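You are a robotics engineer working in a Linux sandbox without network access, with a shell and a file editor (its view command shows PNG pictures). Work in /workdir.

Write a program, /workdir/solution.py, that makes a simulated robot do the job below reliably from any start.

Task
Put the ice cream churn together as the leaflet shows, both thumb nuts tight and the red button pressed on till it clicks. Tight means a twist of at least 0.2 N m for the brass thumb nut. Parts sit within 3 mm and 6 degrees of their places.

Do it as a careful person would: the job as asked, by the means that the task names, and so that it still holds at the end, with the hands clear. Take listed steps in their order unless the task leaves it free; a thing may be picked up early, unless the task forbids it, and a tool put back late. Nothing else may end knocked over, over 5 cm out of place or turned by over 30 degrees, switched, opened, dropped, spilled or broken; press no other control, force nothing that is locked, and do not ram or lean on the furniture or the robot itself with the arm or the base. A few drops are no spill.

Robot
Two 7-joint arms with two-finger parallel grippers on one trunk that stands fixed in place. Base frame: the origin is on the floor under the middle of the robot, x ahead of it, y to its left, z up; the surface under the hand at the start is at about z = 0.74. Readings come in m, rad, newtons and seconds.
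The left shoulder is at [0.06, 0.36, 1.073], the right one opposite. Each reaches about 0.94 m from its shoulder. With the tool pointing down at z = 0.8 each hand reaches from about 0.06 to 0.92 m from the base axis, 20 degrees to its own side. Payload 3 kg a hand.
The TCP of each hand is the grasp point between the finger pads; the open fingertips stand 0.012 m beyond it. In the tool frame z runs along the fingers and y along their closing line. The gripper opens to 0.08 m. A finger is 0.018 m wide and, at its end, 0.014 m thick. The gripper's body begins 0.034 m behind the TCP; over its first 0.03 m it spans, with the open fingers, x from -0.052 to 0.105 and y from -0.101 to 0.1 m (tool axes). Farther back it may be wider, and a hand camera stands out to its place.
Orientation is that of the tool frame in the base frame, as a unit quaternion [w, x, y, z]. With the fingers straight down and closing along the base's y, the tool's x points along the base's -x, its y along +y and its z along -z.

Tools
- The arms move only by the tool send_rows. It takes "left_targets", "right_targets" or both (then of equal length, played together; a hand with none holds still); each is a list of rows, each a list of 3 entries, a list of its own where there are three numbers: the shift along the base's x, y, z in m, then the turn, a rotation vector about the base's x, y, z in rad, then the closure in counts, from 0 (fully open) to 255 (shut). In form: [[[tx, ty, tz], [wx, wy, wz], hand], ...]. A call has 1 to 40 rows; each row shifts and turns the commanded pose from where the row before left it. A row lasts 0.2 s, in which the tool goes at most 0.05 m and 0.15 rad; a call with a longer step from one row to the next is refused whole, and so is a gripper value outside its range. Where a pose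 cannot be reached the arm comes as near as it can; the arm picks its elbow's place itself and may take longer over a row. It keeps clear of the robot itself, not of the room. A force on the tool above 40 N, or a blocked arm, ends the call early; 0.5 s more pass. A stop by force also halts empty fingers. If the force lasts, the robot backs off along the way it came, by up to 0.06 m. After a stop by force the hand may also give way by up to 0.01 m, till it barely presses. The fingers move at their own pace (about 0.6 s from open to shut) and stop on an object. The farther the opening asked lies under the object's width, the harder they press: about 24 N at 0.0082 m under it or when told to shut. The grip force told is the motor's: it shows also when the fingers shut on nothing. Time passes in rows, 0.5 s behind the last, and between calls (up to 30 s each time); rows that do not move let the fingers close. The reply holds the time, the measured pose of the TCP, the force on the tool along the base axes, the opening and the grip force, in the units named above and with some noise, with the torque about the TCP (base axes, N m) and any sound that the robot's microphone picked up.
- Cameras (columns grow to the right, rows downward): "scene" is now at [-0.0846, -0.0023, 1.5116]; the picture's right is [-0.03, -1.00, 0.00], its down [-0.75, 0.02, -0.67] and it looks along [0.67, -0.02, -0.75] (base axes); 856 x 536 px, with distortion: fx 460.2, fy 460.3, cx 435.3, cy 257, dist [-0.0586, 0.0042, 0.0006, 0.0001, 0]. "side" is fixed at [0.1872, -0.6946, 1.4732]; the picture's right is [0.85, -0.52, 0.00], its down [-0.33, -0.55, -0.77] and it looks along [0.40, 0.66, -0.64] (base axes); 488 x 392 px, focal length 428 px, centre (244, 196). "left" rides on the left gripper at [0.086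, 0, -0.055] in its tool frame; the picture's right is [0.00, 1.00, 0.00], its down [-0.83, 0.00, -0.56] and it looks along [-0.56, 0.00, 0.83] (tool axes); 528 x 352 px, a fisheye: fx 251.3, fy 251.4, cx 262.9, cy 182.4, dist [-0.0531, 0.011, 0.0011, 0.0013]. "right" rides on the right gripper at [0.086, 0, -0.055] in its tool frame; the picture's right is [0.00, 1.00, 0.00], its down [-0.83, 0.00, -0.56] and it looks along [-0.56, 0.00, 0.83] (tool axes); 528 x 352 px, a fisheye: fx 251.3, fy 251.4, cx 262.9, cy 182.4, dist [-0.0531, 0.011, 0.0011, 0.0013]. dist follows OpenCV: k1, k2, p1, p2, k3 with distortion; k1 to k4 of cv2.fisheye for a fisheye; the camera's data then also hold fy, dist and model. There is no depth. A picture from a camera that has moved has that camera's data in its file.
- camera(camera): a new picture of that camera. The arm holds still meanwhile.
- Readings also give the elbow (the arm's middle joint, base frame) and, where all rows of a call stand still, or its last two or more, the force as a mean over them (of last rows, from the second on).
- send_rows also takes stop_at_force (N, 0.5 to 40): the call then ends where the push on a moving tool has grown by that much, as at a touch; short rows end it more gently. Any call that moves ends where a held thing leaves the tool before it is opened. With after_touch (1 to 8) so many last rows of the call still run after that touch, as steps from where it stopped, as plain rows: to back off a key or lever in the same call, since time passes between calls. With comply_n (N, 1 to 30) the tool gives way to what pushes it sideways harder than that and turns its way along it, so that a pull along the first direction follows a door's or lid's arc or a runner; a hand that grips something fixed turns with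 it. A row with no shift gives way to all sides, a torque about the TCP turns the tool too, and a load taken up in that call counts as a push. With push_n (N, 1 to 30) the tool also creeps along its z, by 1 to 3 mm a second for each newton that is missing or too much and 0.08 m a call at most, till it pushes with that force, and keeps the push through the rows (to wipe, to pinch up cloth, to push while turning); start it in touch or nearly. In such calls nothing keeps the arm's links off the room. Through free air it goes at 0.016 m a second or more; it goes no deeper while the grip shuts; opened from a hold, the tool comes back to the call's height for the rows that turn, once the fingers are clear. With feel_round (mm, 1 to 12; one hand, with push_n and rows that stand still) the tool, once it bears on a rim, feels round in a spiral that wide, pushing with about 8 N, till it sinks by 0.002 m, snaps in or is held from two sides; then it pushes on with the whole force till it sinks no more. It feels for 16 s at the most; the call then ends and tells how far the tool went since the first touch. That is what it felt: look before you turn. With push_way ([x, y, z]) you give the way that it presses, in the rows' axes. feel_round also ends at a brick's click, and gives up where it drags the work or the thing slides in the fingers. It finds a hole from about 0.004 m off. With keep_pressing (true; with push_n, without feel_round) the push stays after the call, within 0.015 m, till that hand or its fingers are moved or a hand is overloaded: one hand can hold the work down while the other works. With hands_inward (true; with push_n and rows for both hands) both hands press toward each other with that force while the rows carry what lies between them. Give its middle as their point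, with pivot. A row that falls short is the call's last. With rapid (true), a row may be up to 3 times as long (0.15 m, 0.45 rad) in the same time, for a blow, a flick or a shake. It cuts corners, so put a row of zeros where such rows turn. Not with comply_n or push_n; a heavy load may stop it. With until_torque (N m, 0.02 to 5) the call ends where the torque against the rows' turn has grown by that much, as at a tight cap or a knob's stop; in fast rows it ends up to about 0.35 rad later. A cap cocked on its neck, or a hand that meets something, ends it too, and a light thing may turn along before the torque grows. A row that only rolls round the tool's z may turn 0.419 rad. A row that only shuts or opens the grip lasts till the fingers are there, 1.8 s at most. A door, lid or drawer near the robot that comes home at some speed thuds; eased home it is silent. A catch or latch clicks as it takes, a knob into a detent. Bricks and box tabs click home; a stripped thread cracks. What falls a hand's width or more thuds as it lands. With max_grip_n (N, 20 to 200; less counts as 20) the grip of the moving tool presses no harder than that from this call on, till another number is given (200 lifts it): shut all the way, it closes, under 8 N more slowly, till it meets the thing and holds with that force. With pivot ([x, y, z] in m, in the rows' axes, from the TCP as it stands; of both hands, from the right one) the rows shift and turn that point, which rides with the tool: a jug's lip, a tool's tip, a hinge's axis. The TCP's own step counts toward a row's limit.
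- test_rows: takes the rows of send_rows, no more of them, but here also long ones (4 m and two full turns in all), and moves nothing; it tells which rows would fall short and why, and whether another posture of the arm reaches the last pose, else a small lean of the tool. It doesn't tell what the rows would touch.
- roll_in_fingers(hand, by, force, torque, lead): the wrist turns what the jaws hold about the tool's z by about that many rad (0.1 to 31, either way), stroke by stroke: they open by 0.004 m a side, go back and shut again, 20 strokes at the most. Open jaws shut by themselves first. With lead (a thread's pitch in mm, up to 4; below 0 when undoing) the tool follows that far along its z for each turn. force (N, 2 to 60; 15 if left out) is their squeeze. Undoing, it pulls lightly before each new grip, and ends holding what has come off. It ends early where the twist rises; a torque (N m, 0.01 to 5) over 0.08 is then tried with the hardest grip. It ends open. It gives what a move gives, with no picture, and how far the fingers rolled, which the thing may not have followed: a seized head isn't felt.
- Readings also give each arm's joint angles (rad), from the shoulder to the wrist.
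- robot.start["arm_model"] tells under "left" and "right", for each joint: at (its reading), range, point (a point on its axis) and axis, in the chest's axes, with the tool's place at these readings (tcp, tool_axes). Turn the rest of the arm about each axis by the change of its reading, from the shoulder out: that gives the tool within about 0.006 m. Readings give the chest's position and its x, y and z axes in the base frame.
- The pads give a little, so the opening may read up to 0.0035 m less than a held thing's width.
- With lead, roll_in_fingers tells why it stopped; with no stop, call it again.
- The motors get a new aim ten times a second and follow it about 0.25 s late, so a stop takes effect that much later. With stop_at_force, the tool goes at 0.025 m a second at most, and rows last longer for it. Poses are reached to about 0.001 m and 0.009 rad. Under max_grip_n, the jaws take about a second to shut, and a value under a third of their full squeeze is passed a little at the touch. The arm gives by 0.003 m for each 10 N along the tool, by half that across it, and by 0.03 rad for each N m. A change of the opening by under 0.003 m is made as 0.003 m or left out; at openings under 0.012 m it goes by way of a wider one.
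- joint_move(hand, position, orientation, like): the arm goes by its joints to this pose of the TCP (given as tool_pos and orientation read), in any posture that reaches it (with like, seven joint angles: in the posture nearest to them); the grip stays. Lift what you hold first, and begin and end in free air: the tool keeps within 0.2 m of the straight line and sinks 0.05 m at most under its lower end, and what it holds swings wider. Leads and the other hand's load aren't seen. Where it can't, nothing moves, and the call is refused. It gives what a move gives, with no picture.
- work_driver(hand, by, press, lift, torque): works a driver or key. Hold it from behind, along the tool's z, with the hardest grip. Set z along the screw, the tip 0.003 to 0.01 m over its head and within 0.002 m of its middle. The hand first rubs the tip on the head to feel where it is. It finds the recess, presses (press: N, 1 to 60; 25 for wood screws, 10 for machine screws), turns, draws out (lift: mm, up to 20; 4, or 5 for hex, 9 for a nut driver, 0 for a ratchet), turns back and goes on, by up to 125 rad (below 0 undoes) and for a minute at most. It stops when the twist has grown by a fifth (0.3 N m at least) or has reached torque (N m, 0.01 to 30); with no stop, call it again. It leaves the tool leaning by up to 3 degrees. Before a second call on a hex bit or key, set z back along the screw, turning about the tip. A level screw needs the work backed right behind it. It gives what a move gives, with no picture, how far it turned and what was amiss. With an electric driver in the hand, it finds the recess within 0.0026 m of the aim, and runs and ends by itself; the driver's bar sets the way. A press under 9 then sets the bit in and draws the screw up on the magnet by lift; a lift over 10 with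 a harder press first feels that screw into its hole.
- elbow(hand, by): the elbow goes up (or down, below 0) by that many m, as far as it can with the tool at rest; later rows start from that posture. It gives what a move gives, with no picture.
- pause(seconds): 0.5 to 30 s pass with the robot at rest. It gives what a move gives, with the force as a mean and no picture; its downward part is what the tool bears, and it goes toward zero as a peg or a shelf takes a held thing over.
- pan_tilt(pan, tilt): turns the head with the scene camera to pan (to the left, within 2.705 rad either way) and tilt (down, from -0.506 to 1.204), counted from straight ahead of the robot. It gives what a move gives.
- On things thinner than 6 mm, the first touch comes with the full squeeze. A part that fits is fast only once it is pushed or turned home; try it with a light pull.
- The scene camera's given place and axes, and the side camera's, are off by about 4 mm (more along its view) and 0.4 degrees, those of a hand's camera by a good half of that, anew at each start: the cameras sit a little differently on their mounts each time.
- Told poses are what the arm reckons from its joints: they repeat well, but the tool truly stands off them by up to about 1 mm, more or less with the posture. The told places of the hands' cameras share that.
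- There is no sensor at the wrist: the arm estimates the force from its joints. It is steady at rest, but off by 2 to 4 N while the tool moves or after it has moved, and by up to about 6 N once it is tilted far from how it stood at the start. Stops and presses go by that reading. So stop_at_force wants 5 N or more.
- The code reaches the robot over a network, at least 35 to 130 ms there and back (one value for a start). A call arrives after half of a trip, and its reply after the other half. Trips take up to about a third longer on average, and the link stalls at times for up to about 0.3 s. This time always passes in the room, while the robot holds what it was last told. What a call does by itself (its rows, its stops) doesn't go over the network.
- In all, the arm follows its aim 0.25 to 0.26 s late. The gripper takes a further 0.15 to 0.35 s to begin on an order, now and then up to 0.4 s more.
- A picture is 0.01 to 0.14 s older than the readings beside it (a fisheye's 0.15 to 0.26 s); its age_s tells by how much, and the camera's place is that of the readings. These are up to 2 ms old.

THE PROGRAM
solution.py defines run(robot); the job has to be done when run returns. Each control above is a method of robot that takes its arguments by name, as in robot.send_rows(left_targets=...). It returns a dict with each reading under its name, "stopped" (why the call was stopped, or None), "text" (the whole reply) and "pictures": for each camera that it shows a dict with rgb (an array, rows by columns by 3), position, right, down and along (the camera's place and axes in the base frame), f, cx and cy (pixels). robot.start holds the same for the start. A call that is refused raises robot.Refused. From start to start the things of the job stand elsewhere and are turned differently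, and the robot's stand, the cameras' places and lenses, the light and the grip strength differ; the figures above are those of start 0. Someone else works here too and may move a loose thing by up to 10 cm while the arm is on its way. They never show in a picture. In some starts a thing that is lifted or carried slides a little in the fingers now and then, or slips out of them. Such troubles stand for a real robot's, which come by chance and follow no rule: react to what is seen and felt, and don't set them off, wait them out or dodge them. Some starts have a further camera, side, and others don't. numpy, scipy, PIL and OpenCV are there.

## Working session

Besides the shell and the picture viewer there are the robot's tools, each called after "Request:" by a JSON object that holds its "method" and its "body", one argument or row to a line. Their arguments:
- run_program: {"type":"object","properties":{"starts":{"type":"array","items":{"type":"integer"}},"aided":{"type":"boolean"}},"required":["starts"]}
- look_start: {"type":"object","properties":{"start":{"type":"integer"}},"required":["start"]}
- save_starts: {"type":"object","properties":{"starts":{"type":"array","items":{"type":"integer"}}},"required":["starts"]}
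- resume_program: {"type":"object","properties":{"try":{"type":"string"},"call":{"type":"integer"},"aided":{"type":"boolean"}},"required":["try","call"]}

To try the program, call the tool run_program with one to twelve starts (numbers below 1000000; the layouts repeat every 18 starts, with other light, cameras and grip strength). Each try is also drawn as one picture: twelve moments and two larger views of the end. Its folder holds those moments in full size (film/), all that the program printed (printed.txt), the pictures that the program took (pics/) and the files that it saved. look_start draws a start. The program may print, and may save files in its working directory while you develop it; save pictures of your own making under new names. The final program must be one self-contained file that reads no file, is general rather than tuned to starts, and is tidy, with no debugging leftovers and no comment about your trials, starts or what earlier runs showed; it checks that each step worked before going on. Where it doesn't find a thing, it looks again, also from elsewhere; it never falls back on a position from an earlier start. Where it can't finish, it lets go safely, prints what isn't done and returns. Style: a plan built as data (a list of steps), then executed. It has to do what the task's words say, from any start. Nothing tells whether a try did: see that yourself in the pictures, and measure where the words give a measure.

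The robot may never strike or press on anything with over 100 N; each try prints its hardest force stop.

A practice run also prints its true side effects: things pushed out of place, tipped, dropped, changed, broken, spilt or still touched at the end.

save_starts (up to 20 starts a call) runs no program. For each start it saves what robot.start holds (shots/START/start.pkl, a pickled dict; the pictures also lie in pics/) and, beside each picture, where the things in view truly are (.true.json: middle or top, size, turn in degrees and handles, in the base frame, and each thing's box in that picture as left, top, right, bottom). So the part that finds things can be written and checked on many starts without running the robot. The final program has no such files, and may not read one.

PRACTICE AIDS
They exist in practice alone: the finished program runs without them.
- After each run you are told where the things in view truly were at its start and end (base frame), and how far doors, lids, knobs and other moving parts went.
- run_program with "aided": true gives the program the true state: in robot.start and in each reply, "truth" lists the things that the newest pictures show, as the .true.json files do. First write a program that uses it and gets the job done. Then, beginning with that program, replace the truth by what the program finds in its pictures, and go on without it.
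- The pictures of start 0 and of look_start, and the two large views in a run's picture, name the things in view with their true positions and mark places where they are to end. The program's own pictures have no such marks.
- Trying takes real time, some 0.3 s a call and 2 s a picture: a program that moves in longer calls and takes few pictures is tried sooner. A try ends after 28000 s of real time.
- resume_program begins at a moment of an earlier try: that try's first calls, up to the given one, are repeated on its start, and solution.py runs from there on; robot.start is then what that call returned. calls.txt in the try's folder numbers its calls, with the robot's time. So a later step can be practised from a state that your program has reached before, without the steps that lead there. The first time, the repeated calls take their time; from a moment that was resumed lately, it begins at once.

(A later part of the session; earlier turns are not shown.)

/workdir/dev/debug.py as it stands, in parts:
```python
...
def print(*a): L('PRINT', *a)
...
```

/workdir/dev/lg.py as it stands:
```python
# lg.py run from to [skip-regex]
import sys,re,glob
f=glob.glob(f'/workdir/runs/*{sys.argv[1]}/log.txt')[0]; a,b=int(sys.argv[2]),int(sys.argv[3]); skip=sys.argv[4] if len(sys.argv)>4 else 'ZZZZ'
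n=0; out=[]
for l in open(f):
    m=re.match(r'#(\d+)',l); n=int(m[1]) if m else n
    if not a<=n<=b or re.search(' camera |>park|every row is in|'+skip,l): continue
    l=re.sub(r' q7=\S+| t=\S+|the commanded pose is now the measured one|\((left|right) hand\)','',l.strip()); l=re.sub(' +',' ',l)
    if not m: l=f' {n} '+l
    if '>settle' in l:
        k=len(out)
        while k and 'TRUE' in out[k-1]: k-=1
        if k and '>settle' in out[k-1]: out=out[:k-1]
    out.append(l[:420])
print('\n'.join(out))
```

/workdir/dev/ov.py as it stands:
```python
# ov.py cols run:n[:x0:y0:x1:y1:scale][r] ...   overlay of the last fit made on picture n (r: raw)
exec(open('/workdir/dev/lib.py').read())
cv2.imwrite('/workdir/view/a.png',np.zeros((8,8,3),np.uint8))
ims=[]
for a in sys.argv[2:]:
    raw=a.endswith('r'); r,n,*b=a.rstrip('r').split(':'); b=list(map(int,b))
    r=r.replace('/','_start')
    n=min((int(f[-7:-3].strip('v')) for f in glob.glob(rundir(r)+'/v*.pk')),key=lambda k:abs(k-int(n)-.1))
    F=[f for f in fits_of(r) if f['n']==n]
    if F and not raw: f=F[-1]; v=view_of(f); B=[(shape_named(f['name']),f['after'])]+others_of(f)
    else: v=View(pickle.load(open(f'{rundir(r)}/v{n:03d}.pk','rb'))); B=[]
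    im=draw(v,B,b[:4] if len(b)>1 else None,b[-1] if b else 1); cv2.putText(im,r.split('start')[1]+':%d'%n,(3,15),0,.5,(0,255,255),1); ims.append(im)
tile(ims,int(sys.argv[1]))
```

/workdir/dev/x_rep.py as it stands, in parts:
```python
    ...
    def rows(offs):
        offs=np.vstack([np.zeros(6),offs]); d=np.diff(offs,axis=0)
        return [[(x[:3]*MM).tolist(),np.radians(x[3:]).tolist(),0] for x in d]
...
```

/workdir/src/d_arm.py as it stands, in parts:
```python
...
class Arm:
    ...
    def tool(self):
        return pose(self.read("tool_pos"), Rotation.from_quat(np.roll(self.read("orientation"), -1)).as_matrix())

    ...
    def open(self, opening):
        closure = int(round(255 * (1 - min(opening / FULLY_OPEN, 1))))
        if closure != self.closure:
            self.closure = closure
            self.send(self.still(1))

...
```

View /workdir/runs/018_start1/film.png

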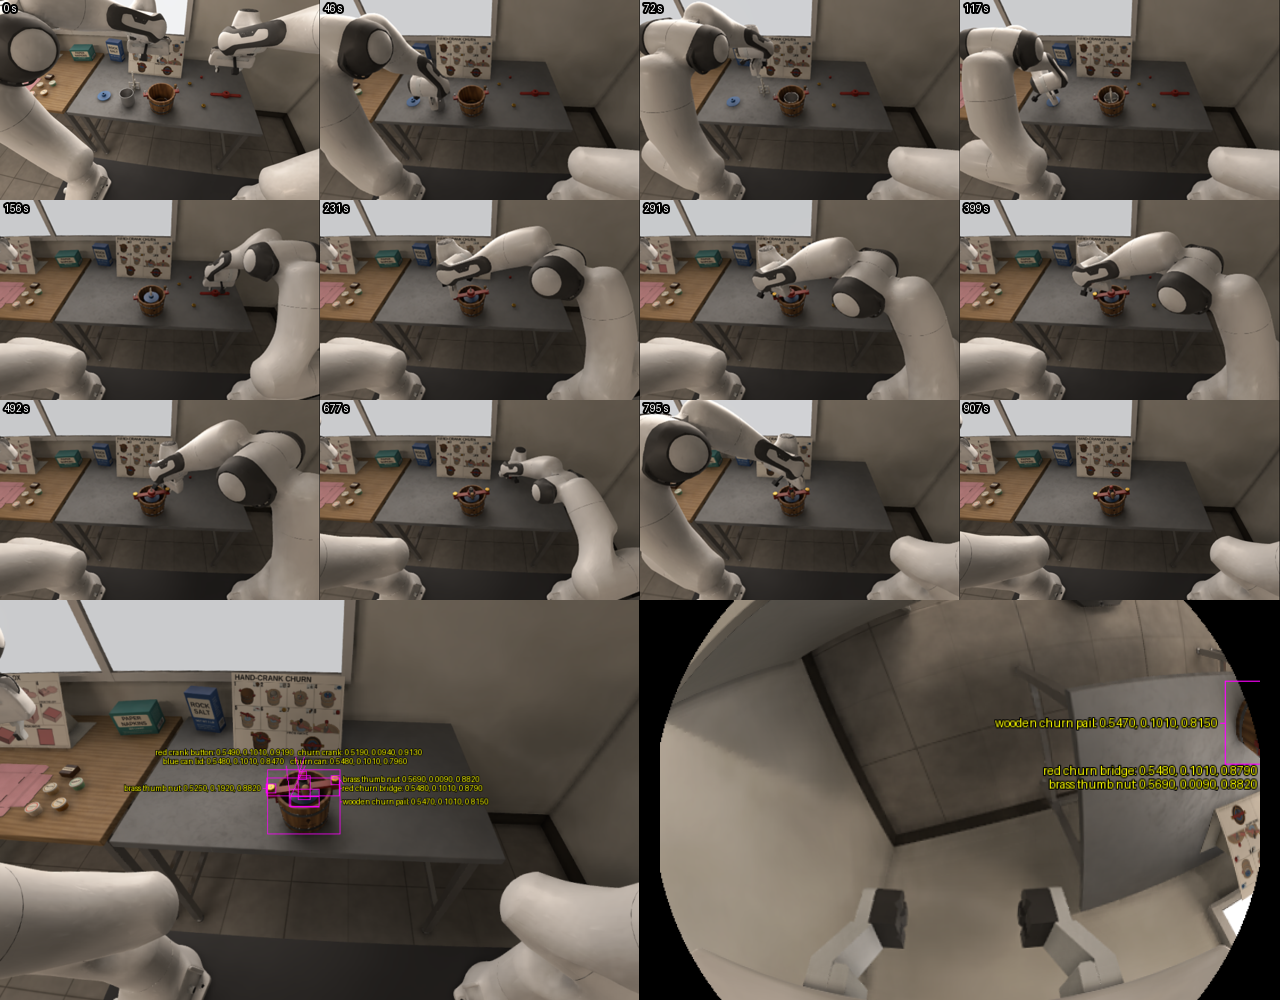

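```bash
cd /workdir
python3 dev/lg.py 018_start0 250 266 | cut -c1-230; echo; python3 dev/lg.py 018_start17 128 148 | cut -c1-230
```

```text
#250 take>_o>open {right: 1} (601.9,-209.1,56.8) F[0.4,-1.0,-0.6] Tz-0.09 o=49.8 g=0.1
#251 put_on>fetch>take {right: 4} (600.9,-208.6,42.0) F[-0.4,0.0,0.2] Tz0.0 o=49.8 g=0.1
 252 fit refine nut q=0.93 (602.8,-207.1,-0.2) yaw -13.0 tilt 0.0 d=[-0.3 -0.1 -0.2] r=[-0. 0. 1.7]
#255 fetch>take>settle {right: 4} (602.6,-207.0,17.2) F[-0.1,0.8,-0.8] Tz0.0 o=49.8 g=0.1
#256 take>_o>open {right: 1} (602.6,-207.0,17.0) F[-0.1,0.8,-0.9] Tz0.02 o=26.5 g=24.0
 256 TRUE nut (603,-207) z 0..16 yaw -104.0 tilt 0
#257 put_on>fetch>take {right: 1} (602.6,-207.0,17.0) F[-0.1,0.9,-0.8] Tz0.03 o=26.5 g=24.2
 258 fit take nut q=0.79 (603.1,-207.3,0.0) yaw -14.6 tilt 0.0 d=[ 0.4 -0.2 0. ] r=[ 0. 0. -1.5]
#259 put_on>travel {right: 20} (601.1,-188.6,50.0) F[0.5,1.4,-2.3] Tz-0.12 o=0.0 g=17.3 stopped in row 4 : the held thing left the tool; 
 259 TRUE nut (602,-202) z 0..16 yaw -103.0 tilt 0
 259 PRINT nut: the nut is not in the fingers
#260 trace>look_at>travel {right: 10} (601.4,-188.8,279.8) F[-0.1,0.5,-1.2] Tz-0.06 o=0.0 g=17.0
#261 travel>_o>open {right: 1} (601.5,-188.8,279.7) F[-0.1,0.5,-1.2] Tz-0.08 o=80.0 g=0.1
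 262 detect nut 0.3s 0.88 (603.3,-200.4,15.9) yaw 26.7 tilt 176.8; 0.87 (603.2,-200.4,15.7) yaw -9.4 tilt 177.8
#263 inspect>look_at>travel {right: 4} (603.5,-199.9,249.8) F[-0.9,0.0,-0.6] Tz0.0 o=80.0 g=0.0
 264 fit refine nut q=0.82 (603.2,-201.5,16.0) yaw 33.0 tilt 176.6 d=[-0.1 -1.1 0.1] r=[ 0.3 -0.4 6.4]
 264 detect button 0.1s 0.94 (470.6,9.6,0.0) yaw -4.4 tilt 0.0
 264 PRINT nut: no hand can bring the nut to the pail
#265 inspect>look_at>travel {right: 4} (603.6,-201.1,250.1) F[-0.6,0.6,-0.7] Tz-0.06 o=80.0 g=0.1
 266 fit refine nut q=0.79 (602.9,-200.9,16.1) yaw 30.6 tilt 176.2 d=[-0.3 0.7 0.1] r=[ 0.4 0.1 -2.4]
 266 detect button 0.1s 0.92 (470.3,9.5,0.0) yaw -3.9 tilt 0.0
 266 PRINT nut: no hand can bring the nut to the pail

#129 move>take>travel {left: 40} (685.5,81.8,54.7) F[-0.3,0.4,1.1] Tz0.04 o=80.0 g=0.1
 130 fit refine nut q=0.86 (681.3,91.3,0.3) yaw 13.1 tilt 0.0 d=[-0.4 3.9 0.3] r=[-0. -0. -6.1]
 130 PRINT nut: the nut does not lie as it did
#132 move>take>travel {left: 5} (688.8,87.0,57.6) F[0.8,0.6,0.0] Tz-0.11 o=80.0 g=0.1
 133 fit refine nut q=0.91 (681.1,91.5,0.5) yaw 17.0 tilt 0.0 d=[-0.2 0.2 0.5] r=[-0. 0. 3.9]
#134 take>_o>open {left: 1} (688.8,87.0,57.6) F[0.5,0.9,-0.2] Tz-0.1 o=49.9 g=0.1
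#135 relay>move>take {left: 3} (689.2,88.2,42.5) F[-0.5,1.7,0.8] Tz-0.12 o=49.9 g=0.0
 136 fit refine nut q=0.86 (681.4,90.5,0.8) yaw 18.8 tilt 0.0 d=[ 0.3 -1. 0.8] r=[-0. -0. 1.8]
#137 move>take>settle {left: 4} (683.6,89.6,19.3) F[-0.7,1.5,2.5] Tz0.06 o=49.9 g=0.1
#138 take>_o>open {left: 1} (683.8,89.5,19.0) F[-1.1,-1.4,0.8] Tz-0.03 o=26.2 g=26.9
#139 relay>move>take {left: 1} (683.8,89.5,19.0) F[-0.9,-1.5,0.8] Tz-0.03 o=26.2 g=26.9
 140 fit take nut q=0.51 (678.7,92.9,0.0) yaw 21.3 tilt 0.0 d=[-2.7 2.4 0. ] r=[ 0. -0. 2.5]
#141 move>set_down>travel {left: 10} (672.0,51.6,34.5) F[-0.6,1.0,0.3] Tz-0.09 o=0.0 g=20.9 stopped in row 4 : the held thing left the tool; 
 141 TRUE nut (676,91) z 0..16 yaw 112.0 tilt 0
 141 PRINT nut: the nut is not in the fingers
#142 trace>look_at>travel {left: 10} (666.3,54.8,280.5) F[0.7,0.9,1.4] Tz-0.21 o=0.0 g=20.6
#143 travel>_o>open {left: 1} (666.4,54.8,280.4) F[0.8,0.7,1.3] Tz-0.23 o=79.4 g=0.0
 144 detect nut 0.6s 0.90 (676.7,92.2,15.8) yaw -16.0 tilt 177.4; 0.89 (676.7,92.4,15.8) yaw 22.8 tilt 177.5
#145 inspect>look_at>travel {left: 5} (675.8,92.1,250.8) F[1.6,1.0,0.6] Tz-0.06 o=79.4 g=0.0
 146 fit refine nut q=0.93 (677.2,91.6,15.7) yaw -23.3 tilt 171.2 d=[ 0.5 -0.6 -0.1] r=[ 2.2 5.8 -7.3]
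 146 PRINT nut: no hand can bring the nut to the pail
#147 inspect>look_at>travel {left: 4} (675.8,92.1,250.9) F[1.4,0.9,0.7] Tz-0.07 o=79.4 g=0.0
 148 fit refine nut q=0.99 (677.9,91.3,16.9) yaw -23.5 tilt 167.4 d=[ 0.7 -0.3 -0.2] r=[ 1.7 3.4 -0.3]
 148 PRINT nut: no hand can bring the nut to the pail
```

```bash
cd /workdir; for s in 0 3 7 13 17; do echo "== $s"; grep -A2 "left the tool" runs/018_start$s/log.txt | grep -v PRINT | sed 's/q7=[^ ]*//; s/; the commanded.*//' | cut -c1-190; done; cat dev/tw.py; python3 dev/tw.py 018 | head -30
```

```text
== 0
#259  put_on>travel {right: 20} t=448.8 (601.1,-188.6,50.0) F[0.5,1.4,-2.3] Tz-0.12 o=0.0 g=17.3  stopped in row 4 (right hand): the held thing left the tool
      TRUE nut (602,-202) z 0..16 yaw -103.0 tilt 0
== 3
#110  move>set_down>travel {right: 20} t=201.2 (719.9,-117.4,87.1) F[1.2,-0.3,-1.6] Tz0.08 o=9.9 g=0.1  stopped in row 5 (right hand): the held thing left the tool
      TRUE bridge (732,-112) z 0..26 yaw 19.0 tilt 0
== 7
#98  move>set_down>travel {right: 10} t=182.3 (791.7,-170.4,39.6) F[0.8,-1.1,-0.1] Tz0.29 o=12.0 g=0.0  stopped in row 5 (right hand): the held thing left the tool
      TRUE bridge (829,-186) z 0..26 yaw -5.0 tilt 0
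--
#293  put_on>travel {left: 24} t=512.9 (562.9,191.2,89.1) F[-0.2,0.9,-1.3] Tz-0.05 o=0.0 g=17.3  stopped in row 6 (left hand): the held thing left the tool
      TRUE nut (568,199) z 0..16 yaw -129.0 tilt 0
== 13
#450  move>set_down>travel {right: 33} t=718.4 (574.2,-147.7,103.3) F[1.3,0.1,-0.4] Tz0.09 o=0.0 g=23.6  stopped in row 5 (right hand): the held thing left the tool
      TRUE crank (551,-138) z 0..44 yaw -74.0 tilt 0
== 17
#74  put_on>travel {left: 36} t=119.5 (521.9,404.6,43.1) F[0.0,2.7,-0.7] Tz-0.18 o=0.0 g=19.0  stopped in row 9 (left hand): the held thing left the tool
      TRUE lid (521,434) z 0..28 yaw 54.0 tilt 0
--
#141  move>set_down>travel {left: 10} t=231.7 (672.0,51.6,34.5) F[-0.6,1.0,0.3] Tz-0.09 o=0.0 g=20.9  stopped in row 4 (left hand): the held thing left the tool
      TRUE nut (676,91) z 0..16 yaw 112.0 tilt 0
# tw.py NNN : nut turn relative to the pail (truth) against twist readings
import sys,glob,re
for d in sorted(glob.glob(f'/workdir/runs/{sys.argv[1]}_*'),key=lambda d:int(d.split('start')[1])):
    pail=None;nut=None;rows=[];tool=None;g=0
    for l in list(open(d+'/log.txt'))+['PRINT SEATED']:
        m=re.search(r' t=\S+ \(([-\d.]+),([-\d.]+),([-\d.]+)\).* g=([\d.]+)',l)
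        if m: tool=[float(m[1]),float(m[2])]; g=float(m[4]) if float(m[4])>10 else g
        m=re.search(r'TRUE (bridge|nut) \((-?\d+),(-?\d+)\) z (\d+)\S+ yaw (\S+)',l)
        if m and m[1]=='bridge': pail=float(m[5])
        if m and m[1]=='nut' and tool and abs(int(m[2])-tool[0])+abs(int(m[3])-tool[1])<25: nut=float(m[5])
        if l.startswith('PRINT TWIST') and nut is not None: rows.append((float(l.split()[2]),float(l.split()[3]),nut-pail,pail))
        if l.startswith('PRINT SEATED') and rows:
            w=lambda a:(a+180)%360-180
            k=[i for i,r in enumerate(rows) if abs(w(r[2]-rows[-1][2]))<45][0]
            print(d.split('start')[1],'g%d'%g,'left',rows[k][0],' '.join('%d:%s:%d'%(w(r[2]-rows[-1][2]),('%.2f'%r[1]).replace('0.','.'),w(r[3]-rows[k][3])) for r in rows[k:k+16]),'end pail',w(rows[-1][3]-rows[k][3])); rows=[]
0 g24 left 24.5 -19:-.11:0 90:.04:0 -161:-.07:-1 -53:-.13:-1 54:.11:-1 163:-.09:-1 78:.01:-1 66:-.01:-1 55:.00:-1 44:-.01:-1 32:-.01:-1 21:.00:-1 9:.20:-1 0:.23:-1 end pail -1.0
1 g19 left 24.5 -10:-.04:0 98:-.02:0 -154:.07:0 -47:-.02:0 62:-.05:0 170:-.01:0 84:.08:0 73:-.02:0 62:.02:-1 51:-.01:-1 39:-.02:-1 28:.02:-1 16:.12:-1 7:-.01:-1 4:.00:-1 2:.09:-1 end pail -2.0
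1 g19 left 24.2 -32:.03:0 76:-.01:1 -176:-.03:0 -65:.02:0 43:-.10:0 150:-.19:0 84:-.02:0 72:-.02:0 61:-.02:0 50:-.03:0 38:-.02:0 27:.09:0 22:.04:0 12:.16:0 6:-.13:0 1:.22:0 end pail 0.0
2 g32 left 24.5 -6:-.01:0 100:.14:1 -151:-.18:1 -44:-.13:1 66:-.02:1 173:.06:1 87:.17:1 75:.00:1 64:-.01:1 52:.03:1 40:.00:1 29:.03:1 17:.09:1 6:.24:1 5:-.18:0 4:-.11:-1 end pail -15.0
2 g33 left 24.5 -8:-.03:0 99:-.08:0 -152:.04:0 -45:-.19:0 64:.03:0 172:-.07:0 85:.02:0 74:.00:0 62:-.01:0 50:.00:0 38:.00:0 27:.06:0 16:.13:0 4:.15:0 1:.28:-4 0:-.03:-3 end pail -5.0
3 g22 left 24.5 -8:-.06:0 102:.11:1 -147:-.05:-1 -41:-.05:0 68:-.08:0 176:-.04:0 91:-.02:0 80:-.01:0 69:-.01:0 57:-.01:0 46:.01:0 35:-.01:0 23:.04:0 13:.11:-1 4:.24:-1 3:-.11:-2 end pail -7.0
3 g23 left 24.5 -8:-.02:0 101:-.05:-1 -152:.01:-1 -44:-.07:-1 64:-.06:-1 174:.07:-1 91:-.02:-1 79:.00:-1 68:-.06:-1 56:.01:-1 45:-.02:-1 33:-.13:-1 22:.00:-1 17:.01:-1 12:.14:-1 3:.02:-1 end pail -5.0
4 g24 left 24.5 -10:-.02:0 100:.02:0 -152:-.12:0 -46:-.27:0 62:.07:0 170:.11:0 86:.23:0 75:-.01:0 64:-.03:0 53:-.03:0 41:-.01:0 30:.03:0 19:.10:0 9:.15:0 2:.02:0 1:.12:0 end pail -2.0
4 g25 left 24.5 -6:.01:0 101:-.05:1 -145:.03:1 -36:-.02:1 69:-.13:1 177:-.05:1 91:-.02:1 79:-.03:1 68:-.02:1 56:.05:1 45:-.03:1 33:.03:1 22:.11:1 11:.17:1 10:.11:1 10:.21:1 end pail -2.0
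5 g29 left 24.5 -14:-.11:0 93:.12:0 -159:-.06:0 -51:.03:0 57:.00:0 165:-.04:0 79:-.03:0 68:-.01:0 56:-.01:0 45:.09:0 33:.01:0 22:.05:0 13:.00:0 3:.27:-1 0:.02:-1 0:.34:-3 end pail -3.0
5 g29 left 24.5 -6:.07:0 102:-.07:0 -151:-.11:0 -39:-.06:0 69:.06:0 175:.00:0 90:-.01:0 78:-.03:0 67:.01:0 56:.00:0 45:-.02:0 33:.08:0 22:.04:0 19:.03:0 9:.17:0 2:.33:-2 end pail -4.0
7 g22 left 24.5 -10:-.02:0 98:-.02:0 -154:.04:0 -45:.09:0 63:-.14:0 170:-.06:0 85:.01:0 73:.00:0 62:.01:0 50:-.03:0 39:.00:0 28:.05:0 23:.03:0 16:.15:0 12:-.15:0 6:-.14:0 end pail -2.0
7 g22 left 24.5 -8:.02:0 100:-.02:0 -152:.17:0 -44:.09:0 62:.03:0 171:-.28:0 86:-.02:0 74:-.02:0 63:.01:0 51:.08:0 40:.03:0 29:.07:0 17:.10:0 8:.17:0 8:-.11:0 8:.09:0 end pail -3.0
12 g37 left 24.5 -7:-.01:0 101:-.07:0 -151:-.01:0 -43:-.03:0 66:-.05:0 173:-.07:0 88:-.05:0 76:.00:0 65:-.02:0 54:-.01:0 42:-.03:0 30:.04:0 20:.11:-1 13:.11:-1 8:-.08:-1 3:.07:-5 end pail -23.0
12 g38 left 24.5 -3:.07:0 105:.02:0 -148:-.10:0 -39:.03:0 69:.03:0 177:.02:0 92:-.01:0 81:-.02:0 69:-.02:0 58:-.02:0 46:.00:0 35:.01:0 23:.10:0 13:.18:0 11:.15:0 7:-.09:-1 end pail -38.0
13 g33 left 24.5 -10:-.01:0 98:.00:0 -154:-.02:0 -45:.09:0 63:.14:0 169:.00:0 85:.02:0 73:.01:0 62:.01:0 50:-.02:0 39:-.01:0 27:.07:0 23:.09:0 13:.13:0 6:-.07:0 5:-.18:0 end pail -6.0
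13 g32 left 24.5 -5:.07:0 102:-.04:0 -147:-.09:0 -40:-.22:0 67:-.02:0 177:.00:-1 90:-.02:-1 79:.00:-1 68:-.02:-1 56:.00:-1 45:.01:-1 33:.05:-1 22:.17:-1 15:-.05:-1 10:.16:-1 10:-.06:-1 end pail -19.0
14 g26 left 24.5 -11:-.08:0 97:-.02:0 -155:.07:0 -47:.05:0 60:.06:0 169:.00:0 83:-.09:0 72:-.02:0 61:.02:0 56:-.02:0 45:.01:0 34:.00:0 22:.05:0 11:.13:0 7:.03:0 7:-.06:0 end pail -1.0
14 g26 left 24.5 -8:-.07:0 100:.07:0 -152:.14:0 -44:.06:0 63:-.03:0 171:.02:0 86:-.02:0 74:-.02:0 63:-.02:0 51:.02:0 40:-.01:0 28:.05:0 17:.09:0 11:.16:0 11:.07:0 5:.26:-1 end pail -5.0
14 g26 left -2.4 7:.08:0 7:-.04:-1 5:.15:-2 5:.08:-2 5:-.10:-2 5:-.05:-4 4:-.07:-5 3:-.02:-5 3:.00:-5 3:.34:-6 3:-.02:-6 3:.10:-6 2:.09:-6 3:-.08:-7 2:-.17:-8 2:-.03:-10 end pail -16.0
16 g22 left 24.5 -10:.03:0 100:-.04:0 -151:.03:0 -47:.04:0 63:-.02:0 170:-.01:0 87:-.03:0 75:-.01:0 64:.02:0 52:.03:0 41:-.01:0 30:.04:0 19:.13:0 11:-.08:0 3:.19:0 3:.15:0 end pail -1.0
```

```bash
cd /workdir; cat > dev/tw.py <<'E'
# tw.py NNN : nut turn relative to the pail (truth) against twist readings; * = stroke stopped by torque
import sys,glob,re
for d in sorted(glob.glob(f'/workdir/runs/{sys.argv[1]}_*'),key=lambda d:int(d.split('start')[1])):
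    pail=None;nut=None;rows=[];tool=None;g=0;stop=''
    for l in list(open(d+'/log.txt'))+['PRINT SEATED']:
        m=re.search(r' t=\S+ \(([-\d.]+),([-\d.]+),([-\d.]+)\).* g=([\d.]+)',l)
        if m: tool=[float(m[1]),float(m[2])]; g=float(m[4]) if float(m[4])>10 else g
        if 'until_torque' in l: m=re.search(r'stopped in row (\d+)',l); stop='*'+m[1] if m else ''
        m=re.search(r'TRUE (bridge|nut) \((-?\d+),(-?\d+)\) z (\d+)\S+ yaw (\S+)',l)
        if m and m[1]=='bridge': pail=float(m[5])
        if m and m[1]=='nut' and tool and abs(int(m[2])-tool[0])+abs(int(m[3])-tool[1])<25: nut=float(m[5])
        if l.startswith('PRINT TWIST') and nut is not None: rows.append((float(l.split()[2]),float(l.split()[3]),nut-pail,pail,stop))
        if l.startswith('PRINT SEATED') and rows:
            w=lambda a:(a+180)%360-180
            k=[i for i,r in enumerate(rows) if abs(w(r[2]-rows[-1][2]))<36 and r[0]<2][0]
            print(d.split('start')[1],'g%d'%g,'left',rows[k][0],' '.join('%d%s'%(w(r[2]-rows[-1][2]),r[4] or ':%d'%(r[1]*100)) for r in rows[k:k+24]),'| pail',w(rows[-1][3]-rows[k][3])); rows=[]
E
python3 dev/tw.py 018; grep until_torque runs/018_start12/log.txt | grep stopped | head -2 | cut -c150-600
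```

```text
0 g24 left 0.2 32:-1 21:0 9:20 0:23 | pail 0.0
1 g19 left -0.0 28:2 16:12 7*6 4*3 2:9 2:5 1:24 1:9 1:4 0:23 | pail -1.0
1 g19 left 0.0 27:9 22:4 12:16 6*5 1:22 1:7 1:12 0:20 | pail 0.0
2 g32 left -0.0 29:3 17:9 6:24 5*3 4*3 3*3 2*3 1*3 1*3 0:22 | pail -16.0
2 g33 left 0.0 27:6 16:13 4:15 1:28 0*3 1*3 0*3 0:6 0:27 | pail -5.0
3 g22 left -0.0 35:-1 23:4 13:11 4:24 3*3 2*3 1*5 0:14 0:-3 0:24 | pail -7.0
3 g23 left 0.0 33:-13 22:0 17:1 12:14 3:2 2*3 1:23 1:10 1*6 0:21 | pail -4.0
4 g24 left 0.0 30:3 19:10 9:15 2*6 1:12 1:-7 1*4 1:13 1:15 1*4 0*4 0:20 | pail -2.0
4 g25 left -0.0 33:3 22:11 11:17 10:11 10:21 9*3 7*3 4:16 3:10 3:15 3*3 2:12 2:7 2*4 2:13 1:15 1:6 1*6 1*4 0:15 0*6 0:35 | pail -3.0
5 g29 left 0.2 33:1 22:5 13*5 3:27 0*3 0:34 | pail -3.0
5 g29 left 0.0 33:8 22:4 19:3 9:17 2:33 2*3 1*3 1*3 1:8 0:15 0:24 | pail -4.0
7 g22 left 0.0 28:5 23*4 16:15 12*4 6*5 3*3 1:28 1*3 1:11 1*6 1*3 0*3 0:21 | pail -2.0
7 g22 left 0.0 29:7 17:10 8:17 8*3 8:9 8*3 3:23 3*2 2:17 2:16 2*3 1*3 1*3 2*3 1:15 1:6 0:6 0:22 | pail -3.0
12 g37 left 0.0 30:4 20:11 13:11 8*4 3:7 1:30 0:21 | pail -23.0
12 g38 left 0.0 35:1 23:10 13:18 11:15 7*6 2:17 2:18 0:22 1*3 0:31 | pail -38.0
13 g33 left 0.0 27:7 23:9 13:13 6*5 5*3 4*3 0:34 0:36 | pail -6.0
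13 g32 left -0.0 33:5 22:17 15*5 10:16 10:-6 9*4 4:21 4:15 4:8 3*3 3*3 3*3 2*6 2*3 1*3 2:1 1*3 1*5 1*3 0*3 0:25 | pail -18.0
14 g26 left 0.1 34:0 22:5 11:13 7*4 7*3 7:6 3:28 0:21 | pail -1.0
14 g26 left -0.0 28:5 17:9 11:16 11:7 5:26 3:15 2:5 3*5 2*3 2*4 1:19 1:2 1:3 0:34 | pail -5.0
14 g26 left -2.4 7:8 7*4 5:15 5:8 5*6 5*3 4*5 3:-2 3:0 3:34 3*3 3:10 2:9 3*2 2*3 2*5 1:17 1:-1 2*4 1:20 1*3 0*5 0:-7 1*3 | pail -16.0
16 g22 left 0.0 30:4 19:13 11*6 3:19 3:15 3:-4 3*6 2*6 2:0 1:27 1:5 1:8 1:10 0:17 0:10 0:31 | pail -1.0
topped in row 4 (left hand): the torque grew by the amount asked; the commanded pose is now the measured one
stopped in row 6 (right hand): the torque grew by the amount asked; the commanded pose is now the measured one
```

```bash
cd /workdir; python3 dev/lg.py 018_start12 428 492 'travel|_o>open|settle' | cut -c1-200 | grep -v "TRUE [^p]" | head -70
```

```text
 428 PRINT TWIST -1.5 0.31
#429 screw_down {right: 3} (686.2,-79.3,177.6) F[1.5,1.7,-0.6] Tz0.11 o=35.7 g=0.0
 432 fit refine pail q=0.06 (705.7,10.7,0.0) yaw 78.1 tilt 0.0 d=[ 1.5 -1.2 0. ] r=[-0. -0. -2.]
 432 detect pail 2.6s 0.10 (723.6,-8.4,0.0) yaw 156.7 tilt 0.0; 0.09 (721.3,-14.3,0.0) yaw 154.7 tilt 0.0
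 432 detect pail 3.7s 0.65 (753.1,-15.0,0.0) yaw 42.0 tilt 0.0; 0.65 (753.1,-15.0,0.0) yaw 42.0 tilt 0.0
 432 fit check_churn pail q=0.75 (753.0,-15.1,-1.1) yaw 41.9 tilt 0.0 d=[-0.1 -0.1 -1.1] r=[-0. 0. -0.1]
 432 fit confirm nut q=0.95 (683.0,-77.9,132.9) yaw -95.2 tilt 0.1 d=[-0.7 -0.2 -1.1] r=[-0.1 0.1 9.8]
 432 PRINT SEATED nut [-94.03 -0.03 132.93] 0.95
 435 fit refine pail q=0.61 (753.5,-15.6,-0.7) yaw 41.8 tilt 0.0 d=[ 0.5 -0.5 -0.7] r=[-0. 0. -0.1]
 435 detect pail 2.1s 0.35 (752.4,-16.2,0.0) yaw 134.3 tilt 0.0; 0.35 (752.8,-16.2,0.0) yaw 113.4 tilt 0.0
 435 detect crank 0.9s 0.99 (768.1,-197.9,0.0) yaw -118.2 tilt 0.0; 0.47 (767.9,-198.1,0.0) yaw -20.7 tilt 0.0
 435 detect button 0.1s 1.00 (625.9,-73.4,0.0) yaw 1.4 tilt 0.0; 1.00 (626.0,-73.4,0.0) yaw -5.2 tilt 0.0
#437 fetch>make_room>take {right: 4} (682.5,-78.0,152.3) F[-1.2,-0.4,-0.7] Tz0.03 o=49.0 g=0.1
 438 fit refine pail q=0.48 (752.8,-16.0,-0.2) yaw 41.8 tilt 0.0 d=[-0.7 -0.4 -0.2] r=[-0. 0. 0.]
 438 detect pail 1.6s 0.21 (761.4,-26.0,0.0) yaw 34.3 tilt 0.0; 0.12 (743.9,-51.8,0.0) yaw 130.5 tilt 0.0
 438 detect pail 3.4s 0.21 (761.4,-26.0,0.0) yaw 34.3 tilt 0.0; 0.21 (866.4,-59.5,0.0) yaw 42.5 tilt 0.0
 438 PRINT crank: the pail is not where it was
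#440 pan_tilt fetch>find>survey {pan: 0.05,tilt: 0.8}
 441 detect pail 1.9s 0.16 (868.4,25.5,0.0) yaw 32.0 tilt 0.0; 0.12 (807.2,-119.3,0.0) yaw 139.2 tilt 0.0
 443 detect pail 2.8s 0.12 (1003.9,122.2,0.0) yaw 156.5 tilt 0.0; 0.09 (770.6,-81.6,0.0) yaw -1.4 tilt 0.0
 447 detect pail 2.8s 0.14 (894.1,-153.8,0.0) yaw 57.4 tilt 0.0; 0.11 (960.3,402.3,0.0) yaw 164.2 tilt 0.0
 450 detect pail 2.5s 0.28 (777.8,-34.0,0.0) yaw 60.7 tilt 0.0; 0.26 (779.2,-40.2,0.0) yaw 60.9 tilt 0.0
 453 detect pail 1.9s 0.34 (789.1,131.5,0.0) yaw 109.1 tilt 0.0; 0.17 (843.7,84.9,0.0) yaw 93.0 tilt 0.0
 456 detect pail 2.3s 0.19 (804.8,84.3,0.0) yaw 94.0 tilt 0.0; 0.17 (794.1,-125.2,0.0) yaw 121.9 tilt 0.0
 459 detect pail 2.1s 0.23 (995.2,-151.3,0.0) yaw 131.8 tilt 0.0; 0.16 (989.7,-157.1,0.0) yaw 116.4 tilt 0.0
 462 detect pail 1.9s 0.20 (753.8,122.7,0.0) yaw 149.7 tilt 0.0; 0.20 (718.5,-61.4,0.0) yaw 177.3 tilt 0.0
 465 detect pail 1.4s 0.18 (720.0,-169.9,0.0) yaw 29.3 tilt 0.0; 0.16 (690.3,-126.6,0.0) yaw 32.7 tilt 0.0
 468 detect pail 2.6s 0.14 (613.7,-128.1,0.0) yaw 27.7 tilt 0.0; 0.09 (749.6,-93.8,0.0) yaw 66.8 tilt 0.0
 471 detect pail 2.4s 0.18 (962.3,-77.9,0.0) yaw 61.7 tilt 0.0; 0.12 (685.8,372.8,0.0) yaw 59.2 tilt 0.0
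 471 PRINT crank: the pail is nowhere to be seen
#473 pan_tilt fetch>find>survey {pan: 0.05,tilt: 0.8}
 474 detect pail 1.5s 0.78 (756.2,-17.1,0.0) yaw 41.6 tilt 0.0; 0.78 (756.3,-17.1,0.0) yaw 41.6 tilt 0.0
 477 fit refine pail q=0.63 (753.2,-15.3,-1.1) yaw 41.9 tilt 0.0 d=[-3. 1.8 -1.1] r=[-0. 0. 0.3]
 477 detect pail 2.2s 0.63 (753.2,-15.3,0.0) yaw 41.9 tilt 0.0; 0.63 (753.2,-15.3,0.0) yaw 41.9 tilt 0.0
 477 detect crank 1.0s 0.99 (767.8,-197.6,0.0) yaw -118.2 tilt 0.0; 0.99 (767.8,-197.6,0.0) yaw -118.2 tilt 0.0
 477 detect button 0.1s 0.93 (625.6,-73.3,0.0) yaw -2.2 tilt 0.0; 0.12 (623.6,-67.1,0.0) yaw 0.8 tilt 0.0
#479 fetch>make_room>take {right: 4} (683.8,-78.7,152.1) F[0.4,-1.4,-0.6] Tz0.15 o=49.0 g=0.0
 480 fit refine pail q=0.51 (752.7,-15.8,-0.3) yaw 41.9 tilt 0.0 d=[-0.5 -0.5 -0.3] r=[-0. 0. 0.1]
 480 detect pail 1.6s 0.18 (754.3,-21.0,0.0) yaw 35.6 tilt 0.0; 0.11 (747.1,-50.6,0.0) yaw 128.8 tilt 0.0
 483 TRUE paddle (755,-14) z 16..179 yaw -137.0 tilt 0
#484 fetch>make_room>take {right: 1} (683.0,-78.5,127.3) F[-2.0,0.1,0.5] Tz0.11 o=26.0 g=38.1
 485 fit take pail q=0.55 (752.4,-17.0,0.0) yaw 41.7 tilt 0.1 d=[-0.3 -1.2 0. ] r=[-0.1 0.1 -0.2]
#486 put_on>fetch>make_room {right: 13} (706.2,-89.6,127.3) F[0.3,-0.4,2.0] Tz-0.25 o=26.0 g=38.4
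 486 TRUE pail (745,-1) z 0..150 yaw 67.0 tilt 0
 486 TRUE paddle (745,0) z 16..179 yaw -113.0 tilt 0
 487 TRUE pail (744,-1) z 0..150 yaw 67.0 tilt 0
 487 TRUE paddle (744,0) z 16..179 yaw -113.0 tilt 0
 490 fit refine pail q=0.75 (743.5,-2.3,-1.9) yaw 66.9 tilt 0.0 d=[ 0.3 2.7 -1.9] r=[-0. -0. 0.1]
 490 detect button 0.1s 0.99 (627.2,-73.3,0.0) yaw 0.3 tilt 0.0
```

```bash
cd /workdir; python3 dev/ov.py 2 018/12:438 018/12:435 018/14:871 018/14:1065 && python3 - <<'E'
import cv2
a=cv2.imread('/workdir/view/a.png'); cv2.imwrite('/workdir/view/a.png',cv2.resize(a,None,fx=1.4,fy=1.4,interpolation=cv2.INTER_CUBIC))
E
```

```text
(no output)
```

View /workdir/view/a.png

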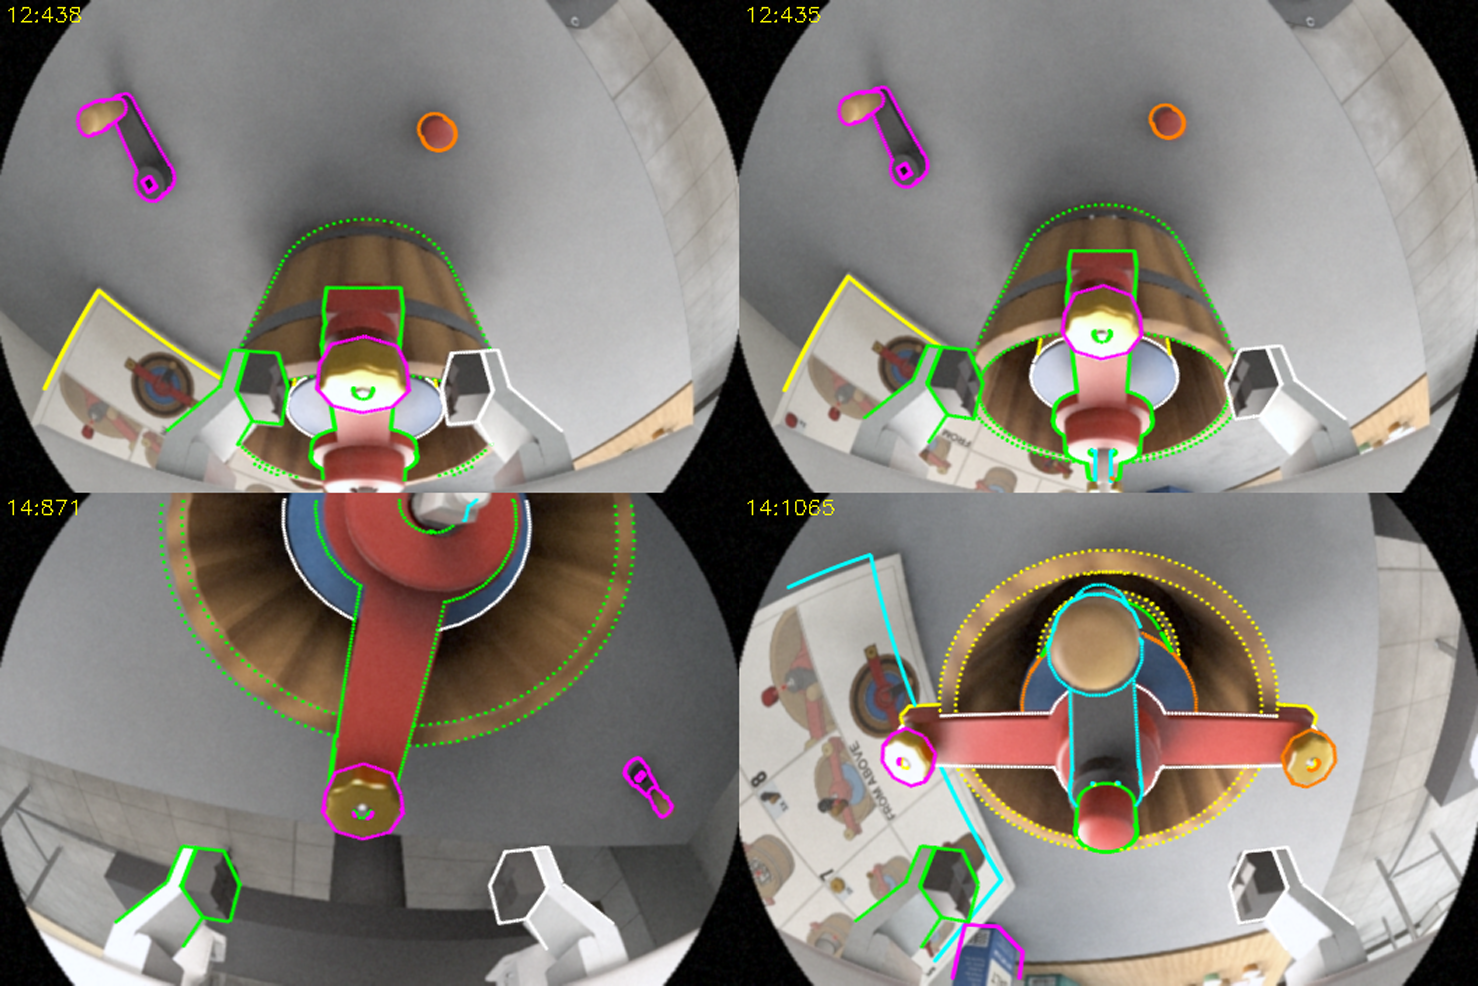

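```bash
cd /workdir; python3 dev/lg.py 018_start14 30 72 '_o>open|detect|check_churn pail|refine pail' | cut -c1-170 | head -70
```

```text
#30 put_on>insert>lower {left: 11,stop_at_force: 7.0} (652.2,76.2,104.7) F[-1.1,1.6,-0.7] Tz-0.12 o=3.0 g=26.1 stopped in row 11 : touch
 30 TRUE can (679,108) z 12..101 yaw -174.0 tilt 0
#32 put_on {left: 3} (651.6,76.3,129.8) F[-0.2,0.5,-2.9] Tz-0.26 o=10.0 g=0.1
#33 confirm>look_at>travel {left: 5} (676.6,107.8,184.8) F[0.2,0.2,-1.8] Tz-0.09 o=10.0 g=0.0
 35 fit confirm can q=0.78 (677.4,107.5,12.0) yaw 3.5 tilt 0.1 d=[0.8 0.2 0. ] r=[-0.1 0. -1.8]
 35 PRINT SEATED can [ 0.95 -0.12 12.04] 0.78
#37 fetch>take>travel {left: 9} (486.4,172.1,186.5) F[-1.6,1.6,-1.0] Tz0.01 o=79.5 g=0.1
 38 fit refine paddle q=0.95 (487.9,171.3,-0.3) yaw 33.1 tilt 0.0 d=[ 1.1 -0.3 -0.3] r=[-0. 0. -0.]
#40 put_on>fetch>take {left: 3} (488.1,172.3,171.6) F[0.4,1.8,-1.0] Tz0.07 o=32.2 g=0.0
 41 fit refine paddle q=0.93 (487.8,171.3,-0.1) yaw 33.2 tilt 0.0 d=[-0.1 0. -0.1] r=[-0. 0. 0.]
#43 fetch>take>settle {left: 4} (488.1,171.0,147.0) F[0.4,0.2,-1.4] Tz-0.05 o=32.2 g=0.1
 44 TRUE paddle (488,171) z 0..163 yaw 123.0 tilt 0
#45 put_on>fetch>take {left: 1} (488.1,171.0,146.8) F[0.4,0.3,-1.5] Tz-0.04 o=7.8 g=26.4
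 46 fit take paddle q=0.95 (486.6,170.4,0.0) yaw 33.2 tilt 0.2 d=[-1.1 -0.9 0. ] r=[-0.1 0.2 0. ]
#47 put_on>travel {left: 25} (678.4,108.3,260.8) F[0.0,2.1,-1.1] Tz-0.11 o=7.0 g=26.3
 47 TRUE paddle (676,114) z 97..266 yaw 96.0 tilt 4
 48 fit check_hold paddle q=0.48 (675.5,109.0,114.0) yaw 8.6 tilt 0.6 d=[ 0.1 -0.3 -0. ] r=[ 0.6 0. -3. ]
 48 fit check_hold paddle q=0.49 (674.1,111.0,118.1) yaw 7.2 tilt 1.2 d=[ 4.4 -0.2 -4. ] r=[ 1.1 -0.8 -1.6]
 48 fit check_churn can q=0.59 (677.0,107.8,12.0) yaw 5.1 tilt 0.0 d=[0.2 0.2 0. ] r=[ 0. -0. -0.3]
#49 put_on {left: 3} (679.2,107.6,258.8) F[0.1,1.1,10.4] Tz-0.15 o=7.0 g=26.0
 49 TRUE can (678,109) z 11..103 yaw -174.0 tilt 2
 49 TRUE paddle (676,115) z 94..265 yaw 93.0 tilt 4
 50 TRUE can (677,109) z 11..104 yaw -174.0 tilt 2
 50 TRUE paddle (676,115) z 94..265 yaw 93.0 tilt 5
 50 fit check_hold paddle q=0.43 (676.3,108.8,112.0) yaw 6.0 tilt 0.5 d=[ 0.2 -0.3 0. ] r=[ 0.6 0. -0.2]
 50 fit check_hold paddle q=0.49 (675.0,110.8,114.7) yaw 5.1 tilt 1.5 d=[ 0.1 -0.2 -2.6] r=[1.1 0.8 0.7]
 50 fit check_churn can q=0.64 (675.0,108.5,12.0) yaw 4.9 tilt 0.0 d=[-1.8 1.1 0. ] r=[ 0. -0. -0.5]
#56 put_on>insert>settle {left: 4} (677.4,109.5,247.3) F[2.7,-5.2,19.5] Tz-0.35 o=8.5 g=26.3
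 56 TRUE can (667,119) z 5..130 yaw -172.0 tilt 21
 56 TRUE paddle (666,123) z 79..263 yaw 89.0 tilt 14
#57 put_on>insert>lower {left: 40,stop_at_force: 7.0} (677.8,107.9,245.5) F[0.8,1.6,4.3] Tz-0.08 o=8.5 g=26.2 stopped in row 8 : touch
 57 TRUE can (670,117) z 6..127 yaw -172.0 tilt 18
 57 TRUE paddle (669,122) z 81..264 yaw 91.0 tilt 14
#58 put_on>insert {left: 2} (678.1,108.4,247.8) F[1.6,0.9,0.2] Tz-0.05 o=8.1 g=26.5
 58 TRUE can (672,117) z 7..125 yaw -172.0 tilt 16
 58 TRUE paddle (671,123) z 84..266 yaw 91.0 tilt 13
 59 fit check_hold paddle q=0.33 (675.6,106.6,103.6) yaw 6.7 tilt 1.1 d=[0. 0.6 0. ] r=[ 0.4 -0.1 -1.2]
 59 fit check_hold paddle q=0.41 (668.0,104.0,102.9) yaw 5.0 tilt 4.2 d=[1.2 0.3 1.2] r=[ 3.3 -1.5 0.3]
 59 fit check_churn can q=0.16 (675.6,109.1,12.0) yaw 5.7 tilt 0.0 d=[ 0.2 -0.1 0. ] r=[ 0. -0. 0.2]
#65 put_on>insert>settle {left: 4} (677.1,108.1,247.7) F[-1.4,-0.2,6.1] Tz-0.01 o=8.9 g=26.0
 65 TRUE can (673,117) z 7..124 yaw -171.0 tilt 16
 65 TRUE paddle (671,123) z 84..266 yaw 92.0 tilt 13
#66 put_on>insert>lower {left: 40,stop_at_force: 7.0} (677.6,107.5,248.2) F[-0.9,-0.7,0.7] Tz-0.27 o=8.5 g=26.0 stopped in row 6 : touch
 66 TRUE paddle (672,123) z 84..266 yaw 91.0 tilt 13
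#67 put_on>insert {left: 2} (676.8,108.8,249.9) F[-1.7,1.0,-2.2] Tz-0.19 o=8.1 g=26.2
 67 TRUE can (675,116) z 8..122 yaw -172.0 tilt 14
 67 TRUE paddle (672,124) z 87..267 yaw 92.0 tilt 13
 68 fit check_hold paddle q=0.40 (673.0,107.5,104.6) yaw 6.4 tilt 1.2 d=[-0.8 -0.3 -0. ] r=[ 0.2 -0.1 -0.9]
 68 fit check_hold paddle q=0.44 (671.6,112.3,106.9) yaw 5.0 tilt 1.7 d=[-0.7 -0.4 -2.3] r=[0.6 1.6 0.8]
 68 fit check_churn can q=0.18 (674.8,111.7,12.0) yaw 5.4 tilt 0.0 d=[-0.4 2.7 -0. ] r=[-0. -0. -0.1]
#72 put_on>insert>settle {left: 4} (678.4,110.5,248.2) F[-0.5,0.2,7.5] Tz-0.22 o=8.9 g=25.8
 72 TRUE can (675,117) z 7..123 yaw -172.0 tilt 15
 72 TRUE paddle (673,125) z 85..266 yaw 89.0 tilt 12
```

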